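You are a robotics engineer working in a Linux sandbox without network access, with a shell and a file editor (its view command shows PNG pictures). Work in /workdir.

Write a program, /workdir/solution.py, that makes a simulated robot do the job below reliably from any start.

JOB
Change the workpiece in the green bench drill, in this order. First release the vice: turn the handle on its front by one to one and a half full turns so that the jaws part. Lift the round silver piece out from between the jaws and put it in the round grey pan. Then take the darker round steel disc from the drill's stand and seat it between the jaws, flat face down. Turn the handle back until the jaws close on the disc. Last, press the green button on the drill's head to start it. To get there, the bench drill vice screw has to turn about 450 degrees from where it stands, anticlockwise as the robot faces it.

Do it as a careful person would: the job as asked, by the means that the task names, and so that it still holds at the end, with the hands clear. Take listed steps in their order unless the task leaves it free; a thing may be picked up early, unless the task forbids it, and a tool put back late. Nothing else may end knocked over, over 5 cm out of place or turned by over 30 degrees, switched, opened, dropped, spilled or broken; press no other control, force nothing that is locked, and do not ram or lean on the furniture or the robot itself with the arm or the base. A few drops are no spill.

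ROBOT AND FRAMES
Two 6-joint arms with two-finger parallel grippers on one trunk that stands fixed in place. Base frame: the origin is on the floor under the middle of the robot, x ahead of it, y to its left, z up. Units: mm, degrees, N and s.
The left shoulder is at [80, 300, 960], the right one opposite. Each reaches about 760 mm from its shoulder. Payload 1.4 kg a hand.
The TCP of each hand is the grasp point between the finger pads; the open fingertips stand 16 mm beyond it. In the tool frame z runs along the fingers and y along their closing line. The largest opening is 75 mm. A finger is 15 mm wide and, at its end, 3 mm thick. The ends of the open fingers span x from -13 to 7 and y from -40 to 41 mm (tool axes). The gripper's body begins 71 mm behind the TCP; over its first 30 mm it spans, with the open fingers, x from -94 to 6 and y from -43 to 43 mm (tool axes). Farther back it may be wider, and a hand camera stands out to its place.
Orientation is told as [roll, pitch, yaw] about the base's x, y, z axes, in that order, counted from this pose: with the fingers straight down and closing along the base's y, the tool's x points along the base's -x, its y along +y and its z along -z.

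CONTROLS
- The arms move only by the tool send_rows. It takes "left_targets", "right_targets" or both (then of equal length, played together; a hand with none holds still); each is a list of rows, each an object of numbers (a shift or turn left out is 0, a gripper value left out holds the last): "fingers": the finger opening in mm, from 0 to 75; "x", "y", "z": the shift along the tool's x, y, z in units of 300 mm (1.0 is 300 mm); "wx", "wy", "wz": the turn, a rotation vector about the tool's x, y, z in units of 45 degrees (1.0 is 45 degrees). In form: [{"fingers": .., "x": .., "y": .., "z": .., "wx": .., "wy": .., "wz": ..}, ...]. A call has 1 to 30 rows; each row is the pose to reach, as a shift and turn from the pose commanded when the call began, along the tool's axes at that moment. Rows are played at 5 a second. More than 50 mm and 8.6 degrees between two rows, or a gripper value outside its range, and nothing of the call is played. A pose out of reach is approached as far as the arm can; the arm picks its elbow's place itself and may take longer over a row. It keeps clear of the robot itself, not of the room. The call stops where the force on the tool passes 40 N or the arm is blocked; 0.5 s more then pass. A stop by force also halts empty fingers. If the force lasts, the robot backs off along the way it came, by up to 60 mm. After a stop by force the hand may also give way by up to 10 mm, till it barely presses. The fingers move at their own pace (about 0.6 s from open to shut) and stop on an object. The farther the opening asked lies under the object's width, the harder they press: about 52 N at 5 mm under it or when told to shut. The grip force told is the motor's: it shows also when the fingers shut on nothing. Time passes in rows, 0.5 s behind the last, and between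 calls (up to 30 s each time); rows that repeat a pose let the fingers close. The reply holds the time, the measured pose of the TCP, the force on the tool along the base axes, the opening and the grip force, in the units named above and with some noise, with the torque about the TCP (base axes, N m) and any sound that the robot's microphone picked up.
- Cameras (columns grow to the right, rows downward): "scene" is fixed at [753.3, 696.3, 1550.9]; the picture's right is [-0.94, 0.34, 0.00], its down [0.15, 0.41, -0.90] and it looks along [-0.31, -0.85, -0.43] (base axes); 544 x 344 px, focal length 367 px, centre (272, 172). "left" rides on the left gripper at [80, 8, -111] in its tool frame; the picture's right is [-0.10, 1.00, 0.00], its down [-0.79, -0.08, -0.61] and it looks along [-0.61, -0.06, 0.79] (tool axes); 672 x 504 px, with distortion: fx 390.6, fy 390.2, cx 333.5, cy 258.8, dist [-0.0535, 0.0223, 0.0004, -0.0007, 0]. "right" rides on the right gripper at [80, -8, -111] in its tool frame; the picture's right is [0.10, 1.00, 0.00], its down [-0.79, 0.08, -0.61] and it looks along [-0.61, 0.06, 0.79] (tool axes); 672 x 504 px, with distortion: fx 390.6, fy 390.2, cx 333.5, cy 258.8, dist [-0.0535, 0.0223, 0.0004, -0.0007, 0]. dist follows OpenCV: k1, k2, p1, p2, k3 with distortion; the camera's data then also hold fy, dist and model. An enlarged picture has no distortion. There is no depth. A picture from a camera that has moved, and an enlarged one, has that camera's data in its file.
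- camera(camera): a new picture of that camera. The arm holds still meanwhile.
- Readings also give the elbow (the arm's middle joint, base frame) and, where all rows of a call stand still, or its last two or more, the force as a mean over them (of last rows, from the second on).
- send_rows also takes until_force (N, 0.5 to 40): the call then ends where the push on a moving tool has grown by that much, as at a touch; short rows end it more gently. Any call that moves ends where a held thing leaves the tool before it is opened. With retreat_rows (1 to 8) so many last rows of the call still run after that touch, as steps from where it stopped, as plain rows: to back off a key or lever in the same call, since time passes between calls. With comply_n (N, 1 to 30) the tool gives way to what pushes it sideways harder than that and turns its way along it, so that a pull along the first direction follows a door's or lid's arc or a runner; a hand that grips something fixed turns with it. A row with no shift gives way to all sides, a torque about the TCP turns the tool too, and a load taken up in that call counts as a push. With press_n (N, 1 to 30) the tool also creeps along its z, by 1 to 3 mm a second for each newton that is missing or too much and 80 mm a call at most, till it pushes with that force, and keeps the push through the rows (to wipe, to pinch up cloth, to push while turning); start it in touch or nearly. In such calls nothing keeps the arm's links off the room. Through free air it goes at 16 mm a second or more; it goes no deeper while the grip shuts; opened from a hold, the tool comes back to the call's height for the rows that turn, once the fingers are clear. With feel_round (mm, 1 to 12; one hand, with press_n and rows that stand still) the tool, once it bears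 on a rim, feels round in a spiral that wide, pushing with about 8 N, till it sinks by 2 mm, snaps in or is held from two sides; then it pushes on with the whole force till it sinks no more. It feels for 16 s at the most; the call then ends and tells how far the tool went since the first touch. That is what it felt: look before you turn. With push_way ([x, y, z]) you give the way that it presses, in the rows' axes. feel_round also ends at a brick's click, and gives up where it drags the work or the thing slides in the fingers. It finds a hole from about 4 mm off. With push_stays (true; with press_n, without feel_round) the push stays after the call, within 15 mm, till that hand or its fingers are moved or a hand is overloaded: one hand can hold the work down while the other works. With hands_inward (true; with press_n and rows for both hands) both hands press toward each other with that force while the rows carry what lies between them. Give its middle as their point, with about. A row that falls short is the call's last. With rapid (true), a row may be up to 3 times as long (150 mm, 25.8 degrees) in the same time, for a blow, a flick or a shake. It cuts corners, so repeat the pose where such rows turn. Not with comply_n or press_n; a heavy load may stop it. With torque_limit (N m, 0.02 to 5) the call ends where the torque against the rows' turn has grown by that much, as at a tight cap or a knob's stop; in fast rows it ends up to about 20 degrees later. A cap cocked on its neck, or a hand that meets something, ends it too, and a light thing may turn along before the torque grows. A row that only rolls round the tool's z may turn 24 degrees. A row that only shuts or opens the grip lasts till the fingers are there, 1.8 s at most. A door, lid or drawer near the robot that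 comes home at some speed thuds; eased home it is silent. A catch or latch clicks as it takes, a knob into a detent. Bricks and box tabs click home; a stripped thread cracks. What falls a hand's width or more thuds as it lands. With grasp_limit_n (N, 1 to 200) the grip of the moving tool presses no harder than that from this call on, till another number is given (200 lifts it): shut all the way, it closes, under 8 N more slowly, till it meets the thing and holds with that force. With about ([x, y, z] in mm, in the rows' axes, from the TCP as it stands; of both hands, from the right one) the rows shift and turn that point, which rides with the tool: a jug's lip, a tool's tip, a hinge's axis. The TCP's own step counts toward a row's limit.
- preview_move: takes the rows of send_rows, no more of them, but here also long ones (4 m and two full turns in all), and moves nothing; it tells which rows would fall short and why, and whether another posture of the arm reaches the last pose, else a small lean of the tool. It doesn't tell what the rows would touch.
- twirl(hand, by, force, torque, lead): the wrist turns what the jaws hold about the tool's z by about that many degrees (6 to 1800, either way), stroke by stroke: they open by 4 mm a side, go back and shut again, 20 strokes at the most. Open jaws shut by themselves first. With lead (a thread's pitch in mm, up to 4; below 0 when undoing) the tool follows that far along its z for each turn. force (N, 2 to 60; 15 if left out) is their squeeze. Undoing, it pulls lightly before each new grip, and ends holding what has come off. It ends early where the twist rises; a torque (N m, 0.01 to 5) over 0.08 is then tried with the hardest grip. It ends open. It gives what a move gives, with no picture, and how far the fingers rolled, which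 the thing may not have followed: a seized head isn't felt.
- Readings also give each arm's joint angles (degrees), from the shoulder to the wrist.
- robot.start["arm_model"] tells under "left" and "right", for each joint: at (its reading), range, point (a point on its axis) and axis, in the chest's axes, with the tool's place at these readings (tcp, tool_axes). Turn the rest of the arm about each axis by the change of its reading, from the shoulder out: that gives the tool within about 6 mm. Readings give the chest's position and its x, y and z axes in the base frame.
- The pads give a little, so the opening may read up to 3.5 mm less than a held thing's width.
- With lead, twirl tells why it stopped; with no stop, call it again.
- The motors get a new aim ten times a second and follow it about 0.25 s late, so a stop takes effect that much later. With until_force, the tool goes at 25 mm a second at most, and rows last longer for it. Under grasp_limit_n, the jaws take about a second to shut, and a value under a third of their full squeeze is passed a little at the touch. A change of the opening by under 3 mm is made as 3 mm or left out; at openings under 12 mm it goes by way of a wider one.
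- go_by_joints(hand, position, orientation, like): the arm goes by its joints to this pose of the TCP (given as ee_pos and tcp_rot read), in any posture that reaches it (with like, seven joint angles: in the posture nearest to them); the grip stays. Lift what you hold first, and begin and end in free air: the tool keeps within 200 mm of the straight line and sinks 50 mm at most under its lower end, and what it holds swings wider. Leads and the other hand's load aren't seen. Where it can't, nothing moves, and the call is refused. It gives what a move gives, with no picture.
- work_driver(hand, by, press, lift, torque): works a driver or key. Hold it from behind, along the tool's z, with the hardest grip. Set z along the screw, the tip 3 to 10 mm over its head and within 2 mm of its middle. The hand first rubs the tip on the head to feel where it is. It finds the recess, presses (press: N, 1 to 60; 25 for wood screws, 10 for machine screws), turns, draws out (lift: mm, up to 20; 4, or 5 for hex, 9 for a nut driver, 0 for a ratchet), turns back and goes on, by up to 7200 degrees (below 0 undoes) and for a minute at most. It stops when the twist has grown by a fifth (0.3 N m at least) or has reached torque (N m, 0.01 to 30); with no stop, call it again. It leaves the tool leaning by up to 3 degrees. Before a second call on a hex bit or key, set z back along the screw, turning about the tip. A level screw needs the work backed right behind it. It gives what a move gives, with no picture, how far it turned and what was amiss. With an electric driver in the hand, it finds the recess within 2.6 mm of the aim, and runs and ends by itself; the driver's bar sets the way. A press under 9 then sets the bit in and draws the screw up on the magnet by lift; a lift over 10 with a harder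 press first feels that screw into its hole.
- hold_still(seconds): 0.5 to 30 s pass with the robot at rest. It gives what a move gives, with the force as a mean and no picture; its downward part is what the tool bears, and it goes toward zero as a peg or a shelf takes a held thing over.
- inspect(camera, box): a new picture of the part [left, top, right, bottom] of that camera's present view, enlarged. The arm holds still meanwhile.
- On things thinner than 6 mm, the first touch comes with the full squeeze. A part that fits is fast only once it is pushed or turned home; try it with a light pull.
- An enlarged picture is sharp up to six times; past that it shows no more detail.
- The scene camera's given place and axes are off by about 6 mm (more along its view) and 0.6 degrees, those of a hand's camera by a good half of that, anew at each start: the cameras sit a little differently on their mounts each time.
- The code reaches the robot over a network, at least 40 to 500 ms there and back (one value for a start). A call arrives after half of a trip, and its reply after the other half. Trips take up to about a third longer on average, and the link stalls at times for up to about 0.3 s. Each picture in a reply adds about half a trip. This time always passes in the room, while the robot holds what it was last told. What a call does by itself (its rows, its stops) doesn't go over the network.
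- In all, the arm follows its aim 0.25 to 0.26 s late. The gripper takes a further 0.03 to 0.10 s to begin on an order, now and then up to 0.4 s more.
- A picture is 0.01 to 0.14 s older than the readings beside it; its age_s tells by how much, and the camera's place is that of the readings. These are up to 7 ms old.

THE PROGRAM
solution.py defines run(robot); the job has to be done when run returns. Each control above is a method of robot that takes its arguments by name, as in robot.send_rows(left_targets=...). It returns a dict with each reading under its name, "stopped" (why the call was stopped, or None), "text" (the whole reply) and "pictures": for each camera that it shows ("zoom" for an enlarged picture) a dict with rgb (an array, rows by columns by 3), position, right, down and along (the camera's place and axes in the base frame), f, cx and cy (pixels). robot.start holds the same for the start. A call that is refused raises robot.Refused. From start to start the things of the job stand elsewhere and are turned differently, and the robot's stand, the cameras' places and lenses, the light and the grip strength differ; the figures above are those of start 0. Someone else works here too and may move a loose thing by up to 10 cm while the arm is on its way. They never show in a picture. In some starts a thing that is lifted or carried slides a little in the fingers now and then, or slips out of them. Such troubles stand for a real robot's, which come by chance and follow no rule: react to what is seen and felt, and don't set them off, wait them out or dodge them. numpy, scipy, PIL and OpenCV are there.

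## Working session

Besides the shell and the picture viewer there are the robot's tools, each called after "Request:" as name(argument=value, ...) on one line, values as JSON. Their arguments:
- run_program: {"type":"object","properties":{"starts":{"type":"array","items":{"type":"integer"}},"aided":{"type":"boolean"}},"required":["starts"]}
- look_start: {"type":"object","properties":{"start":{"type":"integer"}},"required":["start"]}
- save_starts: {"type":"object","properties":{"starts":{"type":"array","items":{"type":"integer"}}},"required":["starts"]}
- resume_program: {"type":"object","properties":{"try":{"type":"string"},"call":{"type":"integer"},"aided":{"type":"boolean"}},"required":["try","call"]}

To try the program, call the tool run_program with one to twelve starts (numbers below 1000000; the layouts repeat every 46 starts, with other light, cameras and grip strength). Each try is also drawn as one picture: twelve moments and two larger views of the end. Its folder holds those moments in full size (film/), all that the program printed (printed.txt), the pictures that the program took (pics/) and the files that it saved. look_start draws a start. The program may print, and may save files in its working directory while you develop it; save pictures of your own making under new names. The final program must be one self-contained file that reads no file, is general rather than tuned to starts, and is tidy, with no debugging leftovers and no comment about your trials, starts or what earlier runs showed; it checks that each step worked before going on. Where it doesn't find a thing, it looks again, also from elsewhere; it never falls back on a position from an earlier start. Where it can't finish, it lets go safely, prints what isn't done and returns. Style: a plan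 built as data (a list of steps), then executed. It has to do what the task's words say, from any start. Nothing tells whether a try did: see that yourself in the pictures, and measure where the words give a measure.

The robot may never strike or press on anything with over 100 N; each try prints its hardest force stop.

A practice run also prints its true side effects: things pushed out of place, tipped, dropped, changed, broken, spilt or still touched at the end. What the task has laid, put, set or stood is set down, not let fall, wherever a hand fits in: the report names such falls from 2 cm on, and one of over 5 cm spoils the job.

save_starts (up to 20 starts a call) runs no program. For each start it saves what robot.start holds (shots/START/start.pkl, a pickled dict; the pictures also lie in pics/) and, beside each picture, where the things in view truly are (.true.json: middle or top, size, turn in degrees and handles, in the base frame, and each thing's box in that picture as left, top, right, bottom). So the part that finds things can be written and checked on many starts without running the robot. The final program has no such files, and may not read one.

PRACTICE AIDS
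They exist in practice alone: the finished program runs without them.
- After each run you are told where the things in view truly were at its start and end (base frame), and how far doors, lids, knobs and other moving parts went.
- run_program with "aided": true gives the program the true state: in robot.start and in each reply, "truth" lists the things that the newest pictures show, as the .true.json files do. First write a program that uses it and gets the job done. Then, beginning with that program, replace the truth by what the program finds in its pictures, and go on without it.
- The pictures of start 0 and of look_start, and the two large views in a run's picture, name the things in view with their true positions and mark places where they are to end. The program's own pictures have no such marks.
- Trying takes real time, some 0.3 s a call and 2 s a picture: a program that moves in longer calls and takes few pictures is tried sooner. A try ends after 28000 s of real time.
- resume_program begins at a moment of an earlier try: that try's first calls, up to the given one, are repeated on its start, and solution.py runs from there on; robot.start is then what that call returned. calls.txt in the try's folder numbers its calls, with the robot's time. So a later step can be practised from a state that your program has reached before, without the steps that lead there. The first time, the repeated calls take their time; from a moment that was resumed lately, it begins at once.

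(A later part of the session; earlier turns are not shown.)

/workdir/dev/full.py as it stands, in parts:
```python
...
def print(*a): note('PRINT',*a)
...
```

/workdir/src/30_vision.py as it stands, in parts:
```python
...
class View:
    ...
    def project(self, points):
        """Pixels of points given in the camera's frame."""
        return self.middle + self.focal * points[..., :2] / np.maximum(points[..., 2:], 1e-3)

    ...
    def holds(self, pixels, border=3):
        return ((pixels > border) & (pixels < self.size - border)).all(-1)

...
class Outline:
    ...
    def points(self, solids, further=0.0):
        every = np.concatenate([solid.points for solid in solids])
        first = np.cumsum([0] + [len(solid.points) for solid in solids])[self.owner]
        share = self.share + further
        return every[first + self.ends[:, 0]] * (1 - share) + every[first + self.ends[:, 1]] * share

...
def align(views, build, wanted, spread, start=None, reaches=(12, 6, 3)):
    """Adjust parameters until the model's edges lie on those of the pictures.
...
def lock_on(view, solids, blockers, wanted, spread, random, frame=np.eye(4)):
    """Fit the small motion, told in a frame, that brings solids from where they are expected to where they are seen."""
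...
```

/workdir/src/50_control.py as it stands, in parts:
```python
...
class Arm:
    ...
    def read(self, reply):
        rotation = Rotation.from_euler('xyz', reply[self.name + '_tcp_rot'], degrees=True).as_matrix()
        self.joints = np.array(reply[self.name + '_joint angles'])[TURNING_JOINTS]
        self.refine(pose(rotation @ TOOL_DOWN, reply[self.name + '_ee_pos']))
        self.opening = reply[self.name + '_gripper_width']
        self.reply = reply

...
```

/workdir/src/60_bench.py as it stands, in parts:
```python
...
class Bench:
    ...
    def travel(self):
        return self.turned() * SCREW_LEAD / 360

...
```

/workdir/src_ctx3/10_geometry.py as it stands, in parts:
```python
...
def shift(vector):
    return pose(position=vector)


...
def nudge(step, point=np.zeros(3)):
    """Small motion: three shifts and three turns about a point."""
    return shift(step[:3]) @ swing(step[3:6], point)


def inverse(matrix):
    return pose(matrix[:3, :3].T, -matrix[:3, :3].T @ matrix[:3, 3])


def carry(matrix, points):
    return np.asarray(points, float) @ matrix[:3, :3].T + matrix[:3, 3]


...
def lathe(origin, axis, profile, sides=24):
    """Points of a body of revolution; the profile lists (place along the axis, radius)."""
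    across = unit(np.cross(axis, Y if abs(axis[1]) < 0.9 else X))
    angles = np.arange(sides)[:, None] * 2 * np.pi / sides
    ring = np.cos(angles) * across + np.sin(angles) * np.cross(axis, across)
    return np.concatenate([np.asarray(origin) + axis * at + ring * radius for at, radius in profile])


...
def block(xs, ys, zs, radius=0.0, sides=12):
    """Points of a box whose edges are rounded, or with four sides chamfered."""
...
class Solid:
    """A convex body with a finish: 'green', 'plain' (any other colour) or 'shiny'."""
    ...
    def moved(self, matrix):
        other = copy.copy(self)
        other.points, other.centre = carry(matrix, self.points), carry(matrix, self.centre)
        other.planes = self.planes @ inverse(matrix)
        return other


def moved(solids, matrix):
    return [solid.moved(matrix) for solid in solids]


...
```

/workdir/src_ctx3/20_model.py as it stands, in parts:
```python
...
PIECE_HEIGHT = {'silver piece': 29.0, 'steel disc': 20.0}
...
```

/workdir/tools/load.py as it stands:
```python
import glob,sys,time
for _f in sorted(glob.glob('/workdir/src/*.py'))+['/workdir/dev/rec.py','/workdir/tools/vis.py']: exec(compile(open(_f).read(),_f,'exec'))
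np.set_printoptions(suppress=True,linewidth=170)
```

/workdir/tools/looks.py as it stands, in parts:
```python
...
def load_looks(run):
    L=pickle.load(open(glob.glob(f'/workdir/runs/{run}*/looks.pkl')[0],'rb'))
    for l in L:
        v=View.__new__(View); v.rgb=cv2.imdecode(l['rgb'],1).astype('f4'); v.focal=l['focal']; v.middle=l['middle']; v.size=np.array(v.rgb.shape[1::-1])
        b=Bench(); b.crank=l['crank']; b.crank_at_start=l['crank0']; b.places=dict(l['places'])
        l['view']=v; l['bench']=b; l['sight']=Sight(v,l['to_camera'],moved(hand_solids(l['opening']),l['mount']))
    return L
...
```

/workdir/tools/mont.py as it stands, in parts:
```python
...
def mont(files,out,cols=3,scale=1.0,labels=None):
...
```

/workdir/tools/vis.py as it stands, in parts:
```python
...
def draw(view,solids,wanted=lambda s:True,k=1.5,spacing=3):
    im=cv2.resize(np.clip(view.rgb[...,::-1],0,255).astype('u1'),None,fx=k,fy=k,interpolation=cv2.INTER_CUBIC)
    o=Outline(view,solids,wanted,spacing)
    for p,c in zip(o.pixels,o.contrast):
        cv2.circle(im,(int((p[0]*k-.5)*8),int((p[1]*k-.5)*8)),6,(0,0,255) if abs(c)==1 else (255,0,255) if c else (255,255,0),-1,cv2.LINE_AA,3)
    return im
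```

View /workdir/v/a.png

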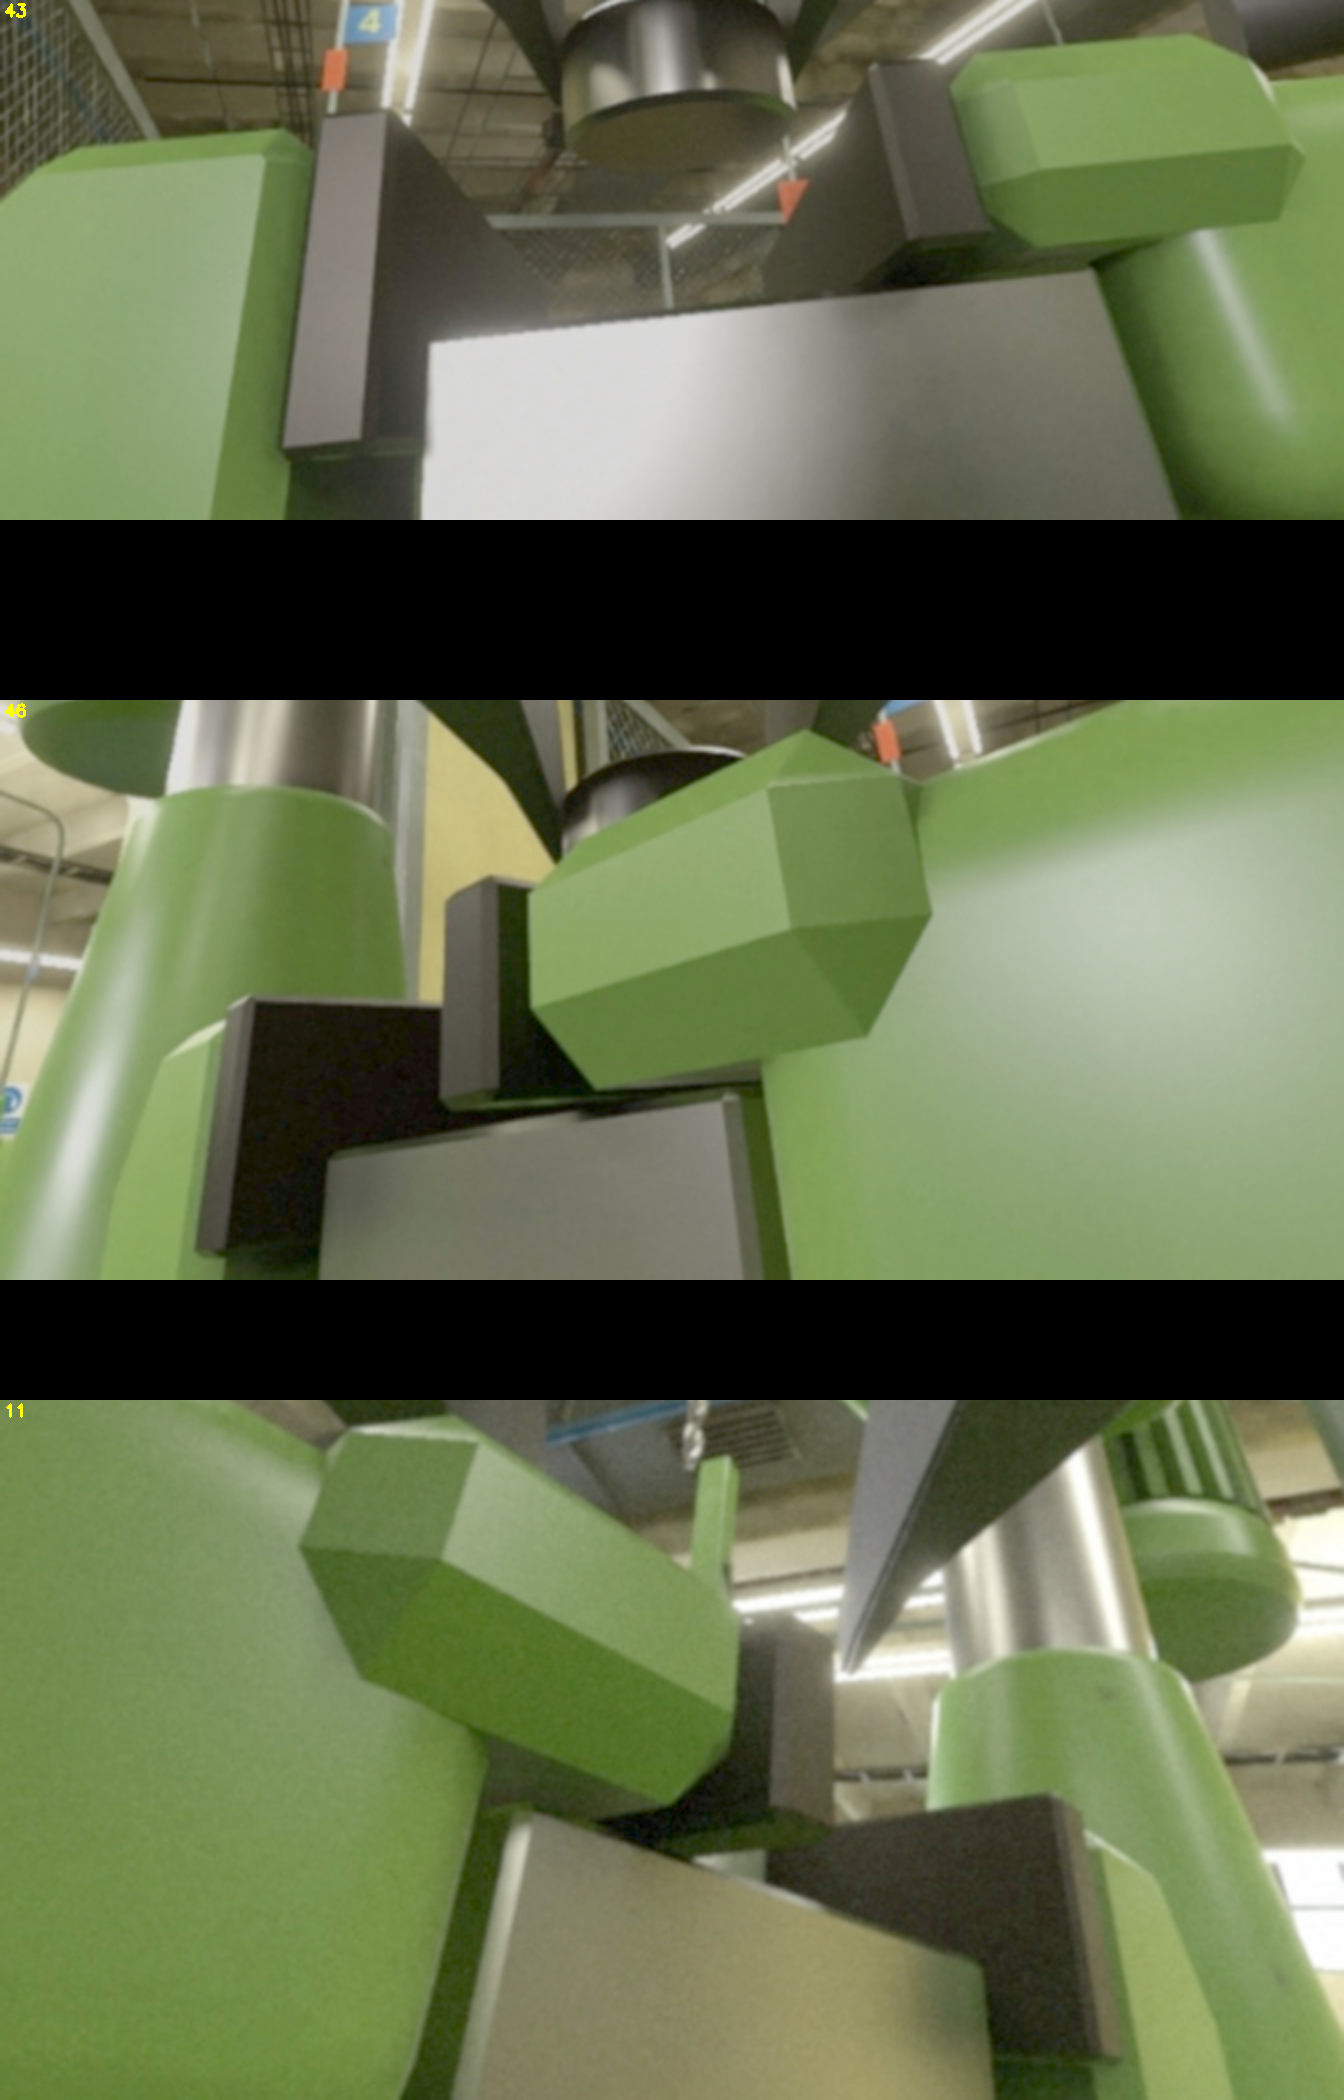

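```bash
cd /workdir && cat > dev/cal6.py <<'E'
exec(open('/workdir/tools/looks.py').read().split("if __name__")[0])
import functools
P0=dict(bx0=-180,bx1=70,by=55.5,bz0=850,bz1=881.5,br=8, sx0=-58,sx1=22,sy=42,sz=910, fp0=20.4,fp1=27.8,fpy=54.8,fpz0=900,fpz1=928.5,
 fj0=27.5,fj1=60,fj2=70,fjy=55,fjz=929.5,fjz2=914,fjc=4, dx0=-171,dx1=-50,dy=49,dz0=883,dz1=928,dr=9, jx0=-66.8,jx1=-30.8,jy=54.8,jz0=911,jz1=931,jc=5.5,
 px0=-30.8,px1=-22.6,py=54.8,pz0=911.5,pz1=928.5, cx=180,ftz=1024,ftr=38.5,fbr=70,colr=33, cz0=1061,cr0=13.4,cz1=1125,cr1=21.6,bitz=1001)
try: P0.update(pickle.load(open('v/cal6.pkl','rb')))
except Exception: pass
keys=list(P0)
@functools.lru_cache(200)
def model(vals):
    g=type('G',(),dict(zip(keys,vals)))
    new=[Solid('bed','green',block((g.bx0,g.bx1),(-g.by,g.by),(g.bz0,g.bz1),g.br)),
    Solid('slide','plain',block((g.sx0,g.sx1),(-g.sy,g.sy),(875,g.sz))),
    Solid('fixed plate','plain',block((g.fp0,g.fp1),(-g.fpy,g.fpy),(g.fpz0,g.fpz1))),
    Solid('fixed jaw','green',np.r_[block((g.fj0,g.fj1),(-g.fjy,g.fjy),(870,g.fjz),g.fjc,4),block((g.fj0,g.fj2),(-g.fjy,g.fjy),(870,g.fjz2),g.fjc,4)]),
    Solid('foot','green',lathe((g.cx,0,0),Z,[(815,g.fbr),(g.ftz,g.ftr)])),Solid('column','shiny',lathe((g.cx,0,0),Z,[(1000,g.colr),(1200,g.colr)])),
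    Solid('chuck','shiny',lathe((0,0,0),Z,[(g.cz0,g.cr0),(g.cz1,g.cr1),(1190,g.cr1)])),Solid('bit','shiny',lathe((0,0,0),Z,[(g.bitz,1.9),(1070,1.9)],8))]
    jaw=[Solid('deck','green',block((g.dx0,g.dx1),(-g.dy,g.dy),(g.dz0,g.dz1),g.dr)),Solid('sliding jaw','green',block((g.jx0,g.jx1),(-g.jy,g.jy),(g.jz0,g.jz1),g.jc,4)),
    Solid('sliding plate','plain',block((g.px0,g.px1),(-g.py,g.py),(g.pz0,g.pz1)))]
    return new,jaw
names={s.name for s in sum(model(tuple(P0.values())),[])}
V=[]
for run in ('016_start0','016_start8','016_start33','016_start19','017_start0','017_start8','017_start19'):
    k=0
    for i,l in enumerate(load_looks(run)):
        e=inverse(l['to_camera'])[:3,3]; c=carry(l['to_camera'],(-20,0,915))
        close=np.linalg.norm(c)<190
        if l['view'].holds(l['view'].project(c),0) and c[2]>0 and (close or (np.linalg.norm(c)<330 and k<2 and i%3==0)) and l['crank'] is not None:
            k+=not close; l['id']=(run,i); l['rest']=[s for s in l['bench'].solids() if s.name not in names]
            l['hand']=l['sight'].blockers+([Solid(l['held'][0],'shiny',l['held'][1]).moved(l['mount'])] if l['held'] else []); V.append(l)
print(len(V),'views'); rng=np.random.default_rng(0)
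def solids(l,vals):
    new,jaw=model(tuple(vals)); return new+moved(jaw,shift(-l['bench'].travel()*X))+l['rest']
base=np.array(list(P0.values()),float)
def relock(vals):
    out=[]
    for l in V:
        f=lock_on(l['view'],moved(solids(l,vals),l['to_camera']),l['hand'],is_matched,np.diag(np.square([3,3,3,.5,.5,.5])),rng); l['to_camera']=nudge(f.values)@l['to_camera']; out.append(round(f.support,2))
    print(out,np.mean(out),flush=True)
relock(base); n=len(keys)
@functools.lru_cache(4000)
def one(i,vals,p): return moved(solids(V[i],vals),nudge(np.array(p))@V[i]['to_camera'])+V[i]['hand']
def build(x): return [one(i,tuple(base+x[:n]),tuple(x[n+6*i:n+6*i+6])) for i in range(len(V))]
spread=np.r_[[.3 if k in('fp0','sz','dz1') else 3 for k in keys],np.tile([2,2,2,.4,.4,.4],len(V))]
f=align([l['view'] for l in V],build,is_matched,spread,None,(14,8,5,3))
sd=np.sqrt(np.diag(f.covariance)); print(f.support)
print(', '.join(f'{k} {b+x:.1f}({x:+.1f}±{s:.1f})' for k,b,x,s in zip(keys,base,f.values,sd)))
pickle.dump(dict(zip(keys,base+f.values[:n])),open('v/cal6.pkl','wb'))
ims=[];lab=[]
for i,l in enumerate(V):
    if l['id'] in(('017_start8',43),('017_start8',46),('017_start19',11),('017_start0',34),('017_start8',42),('017_start0',10)): ims.append(draw(l['view'],build(f.values)[i],is_matched,1,5)[:330]); lab.append(l['id'][1])
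mont(ims,'/workdir/v/a.png',2,1,lab)
E
export OMP_NUM_THREADS=2; time python dev/cal6.py
```

```text
28 views
[0.42, 0.33, 0.4, 0.38, 0.33, 0.4, 0.44, 0.36, 0.34, 0.36, 0.35, 0.31, 0.42, 0.32, 0.38, 0.39, 0.3, 0.38, 0.38, 0.34, 0.4, 0.39, 0.32, 0.36, 0.37, 0.32, 0.42, 0.36] 0.36678571428571427
0.45314158552113126
bx0 -179.6(+0.4±2.3), bx1 70.4(+0.4±1.4), by 55.7(+0.2±0.8), bz0 849.8(-0.2±1.3), bz1 880.0(-1.5±1.4), br 8.2(+0.2±2.0), sx0 -57.6(+0.4±1.7), sx1 19.7(-2.3±0.2), sy 42.8(+0.8±0.1), sz 909.8(-0.2±0.1), fp0 20.6(+0.2±0.1), fp1 26.9(-0.9±0.1), fpy 55.2(+0.4±0.1), fpz0 900.6(+0.6±0.1), fpz1 928.8(+0.3±0.1), fj0 27.7(+0.2±0.1), fj1 57.8(-2.2±0.2), fj2 70.0(+0.0±0.2), fjy 55.2(+0.2±0.1), fjz 929.7(+0.2±0.1), fjz2 913.0(-1.0±0.3), fjc 4.0(-0.0±0.1), dx0 -170.6(+0.4±0.1), dx1 -48.5(+1.5±0.1), dy 48.7(-0.3±0.2), dz0 883.8(+0.8±0.2), dz1 927.6(-0.4±0.1), dr 7.9(-1.1±0.3), jx0 -67.5(-0.7±0.1), jx1 -30.3(+0.5±0.1), jy 55.1(+0.3±0.1), jz0 910.7(-0.3±0.1), jz1 931.7(+0.7±0.1), jc 6.0(+0.5±0.0), px0 -30.7(+0.1±0.1), px1 -22.5(+0.1±0.1), py 54.3(-0.5±0.1), pz0 911.7(+0.2±0.1), pz1 928.9(+0.4±0.1), cx 180.7(+0.7±0.2), ftz 1018.4(-5.6±0.2), ftr 39.5(+1.0±0.1), fbr 66.5(-3.5±0.2), colr 33.4(+0.4±0.1), cz0 1060.3(-0.7±0.2), cr0 13.2(-0.2±0.2), cz1 1125.4(+0.4±2.7), cr1 21.1(-0.5±0.4), bitz 1001.4(+0.4±0.3)
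real	0m17.727s
user	0m24.039s
sys	0m0.979s
```

View /workdir/v/a.png

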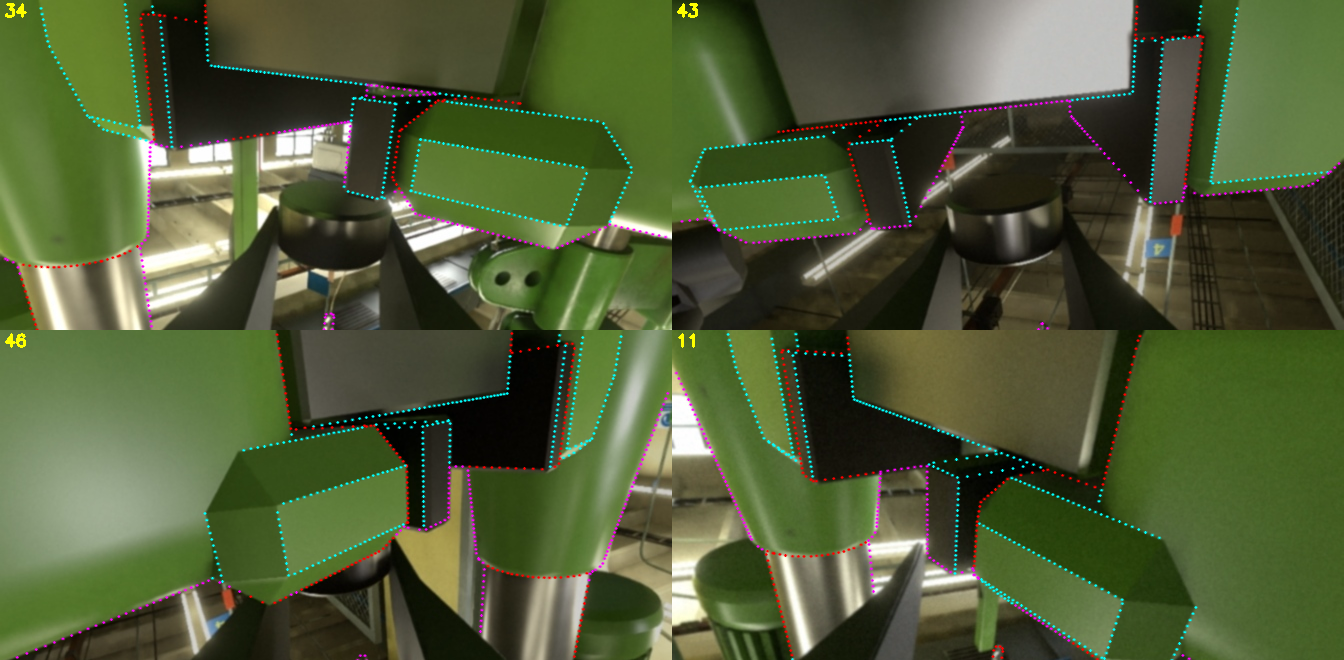

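```bash
cd /workdir && python - <<'E'
import pickle
p=pickle.load(open('v/cal6.pkl','rb')); p['sx0']=-50; p['dx1']=-49; pickle.dump(p,open('v/cal6.pkl','wb'))
E
cat >> dev/cal6.py <<'E'
for i,l in enumerate(V):
    if l['held']:
        C=nudge(f.values[n+6*i:n+6*i+6])@l['to_camera']; S=Solid(l['held'][0],'shiny',l['held'][1])
        ff=lock_on(l['view'],[S.moved(l['mount'])],l['sight'].blockers,lambda s:s.name==S.name,np.diag(np.square([3,.7,3,.7,3,.7])),rng,l['mount']@shift(S.centre))
        t=l['truth'][S.name][0]; c=carry(inverse(C)@l['mount'],S.points.mean(0)); print(l['id'],'believed-true',(c-t-PIECE_HEIGHT[S.name]/2*Z).round(1),'refit',round(ff.support,2),ff.values.round(1))
E
python dev/cal6.py | tail -n 18 | cut -c1-1400 > /dev/null; python dev/cal6.py | cut -c1-1400
```

```text
28 views
[0.47, 0.5, 0.48, 0.42, 0.46, 0.52, 0.51, 0.41, 0.45, 0.49, 0.39, 0.36, 0.46, 0.48, 0.48, 0.47, 0.41, 0.42, 0.5, 0.53, 0.51, 0.43, 0.46, 0.52, 0.44, 0.41, 0.47, 0.39] 0.4585714285714286
0.4552066201952329
bx0 -178.3(+0.8±1.5), bx1 70.3(-0.0±1.4), by 55.5(-0.1±0.8), bz0 849.3(-0.0±1.3), bz1 879.9(+0.0±1.3), br 7.8(-0.2±2.0), sx0 -50.1(+0.0±0.1), sx1 19.2(+0.0±0.1), sy 42.2(+0.0±0.1), sz 909.5(-0.1±0.1), fp0 20.6(+0.0±0.1), fp1 26.8(+0.0±0.1), fpy 55.2(+0.0±0.1), fpz0 900.4(-0.1±0.1), fpz1 928.5(-0.1±0.1), fj0 27.6(+0.0±0.1), fj1 57.6(-0.0±0.2), fj2 69.9(+0.0±0.2), fjy 55.3(+0.0±0.1), fjz 929.4(-0.1±0.1), fjz2 912.3(-0.2±0.3), fjc 4.0(-0.0±0.1), dx0 -170.8(-0.1±0.1), dx1 -48.6(+0.0±0.1), dy 48.4(-0.1±0.2), dz0 883.6(-0.1±0.2), dz1 927.4(-0.1±0.1), dr 7.4(-0.2±0.3), jx0 -67.6(-0.0±0.1), jx1 -30.4(+0.0±0.1), jy 55.2(+0.0±0.1), jz0 910.4(-0.1±0.1), jz1 931.5(-0.1±0.1), jc 6.0(+0.0±0.0), px0 -30.7(+0.0±0.1), px1 -22.5(+0.0±0.1), py 54.3(+0.0±0.1), pz0 910.5(-0.1±0.1), pz1 928.7(-0.0±0.1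), cx 180.5(-0.0±0.2), ftz 1018.0(-0.0±0.2), ftr 39.5(+0.0±0.1), fbr 66.3(-0.0±0.2), colr 33.4(-0.0±0.1), cz0 1060.2(-0.0±0.3), cr0 13.3(+0.0±0.1), cz1 1125.2(-0.2±2.7), cr1 21.0(+0.0±0.4), bitz 1003.2(+2.0±0.3)
('016_start0', 12) believed-true [-2.3 -2.5  0.3] refit 0.26 [ 1.2 -0.1  2.7  0.  -2.4 -0.1]
('016_start8', 12) believed-true [-0.6  1.7  0.9] refit 0.28 [ 2.8  0.2  0.  -0.   2.7  0.1]
('016_start8', 13) believed-true [ 0.4  0.8 -0.8] refit 0.31 [ 1.5 -0.1 -0.5 -0.   3.9  0.2]
('016_start33', 12) believed-true [-0.6  0.3  1.6] refit 0.28 [ 2.6  0.1 -1.  -0.   3.   0.1]
('017_start0', 12) believed-true [-1.  -0.5  1.6] refit 0.29 [ 2.1  0.1  1.3  0.  -1.4 -0.1]
('017_start0', 33) believed-true [-0.9 -1.3 -1.1] refit 0.39 [-2.7  0.2  1.9  0.  -6.2 -0.3]
('017_start0', 34) believed-true [ 0.4  0.8 -0.6] refit 0.28 [ 1.8 -0.3 -1.5 -0.   3.3  0. ]
('017_start8', 12) believed-true [-1.9  1.6  1.6] refit 0.31 [ 2.8  0.   0.8 -0.   2.4 -0.1]
('017_start8', 43) believed-true [ 0.3  1.9 -1.9] refit 0.33 [-1.3 -0.1  0.9  0.  -3.3 -0.1]
('017_start8', 46) believed-true [-0.4  1.2  0.1] refit 0.19 [-0.3  0.2  0.7 -0.   0.2  0. ]
('017_start19', 15) believed-true [-1.4 -0.7 -1.8] refit 0.28 [-1.2  0.   0.1 -0.   1.7 -0. ]
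```

```bash
cd /workdir && python - <<'E'
exec(open('/workdir/tools/looks.py').read().split("if __name__")[0])
A=load_looks('017_start8'); B=load_looks('017_start0')
f=lambda l:np.ascontiguousarray(l['view'].rgb.clip(0,255).astype('u1')[::-1,::-1,::-1][170:])
mont([f(A[58]),f(A[62]),f(B[46]),f(B[48])],'/workdir/v/a.png',2,1,['before','after','before','after'])
L=pickle.load(open('runs/017_start8/log.pkl','rb')); print(sorted(L[282][2]))
E
```

```text
['chest axes', 'chest position', 'heard', 'left_contact_force', 'left_ee_pos', 'left_elbow', 'left_grip_force', 'left_gripper_width', 'left_joint angles', 'left_tcp_rot', 'left_torque', "right joints allow a turn about the tool's z of", 'right_contact_force', 'right_ee_pos', 'right_elbow', 'right_grip_force', 'right_gripper_width', 'right_joint angles', 'right_tcp_rot', 'right_torque', 'stopped', 't', 'text', 'truth']
```

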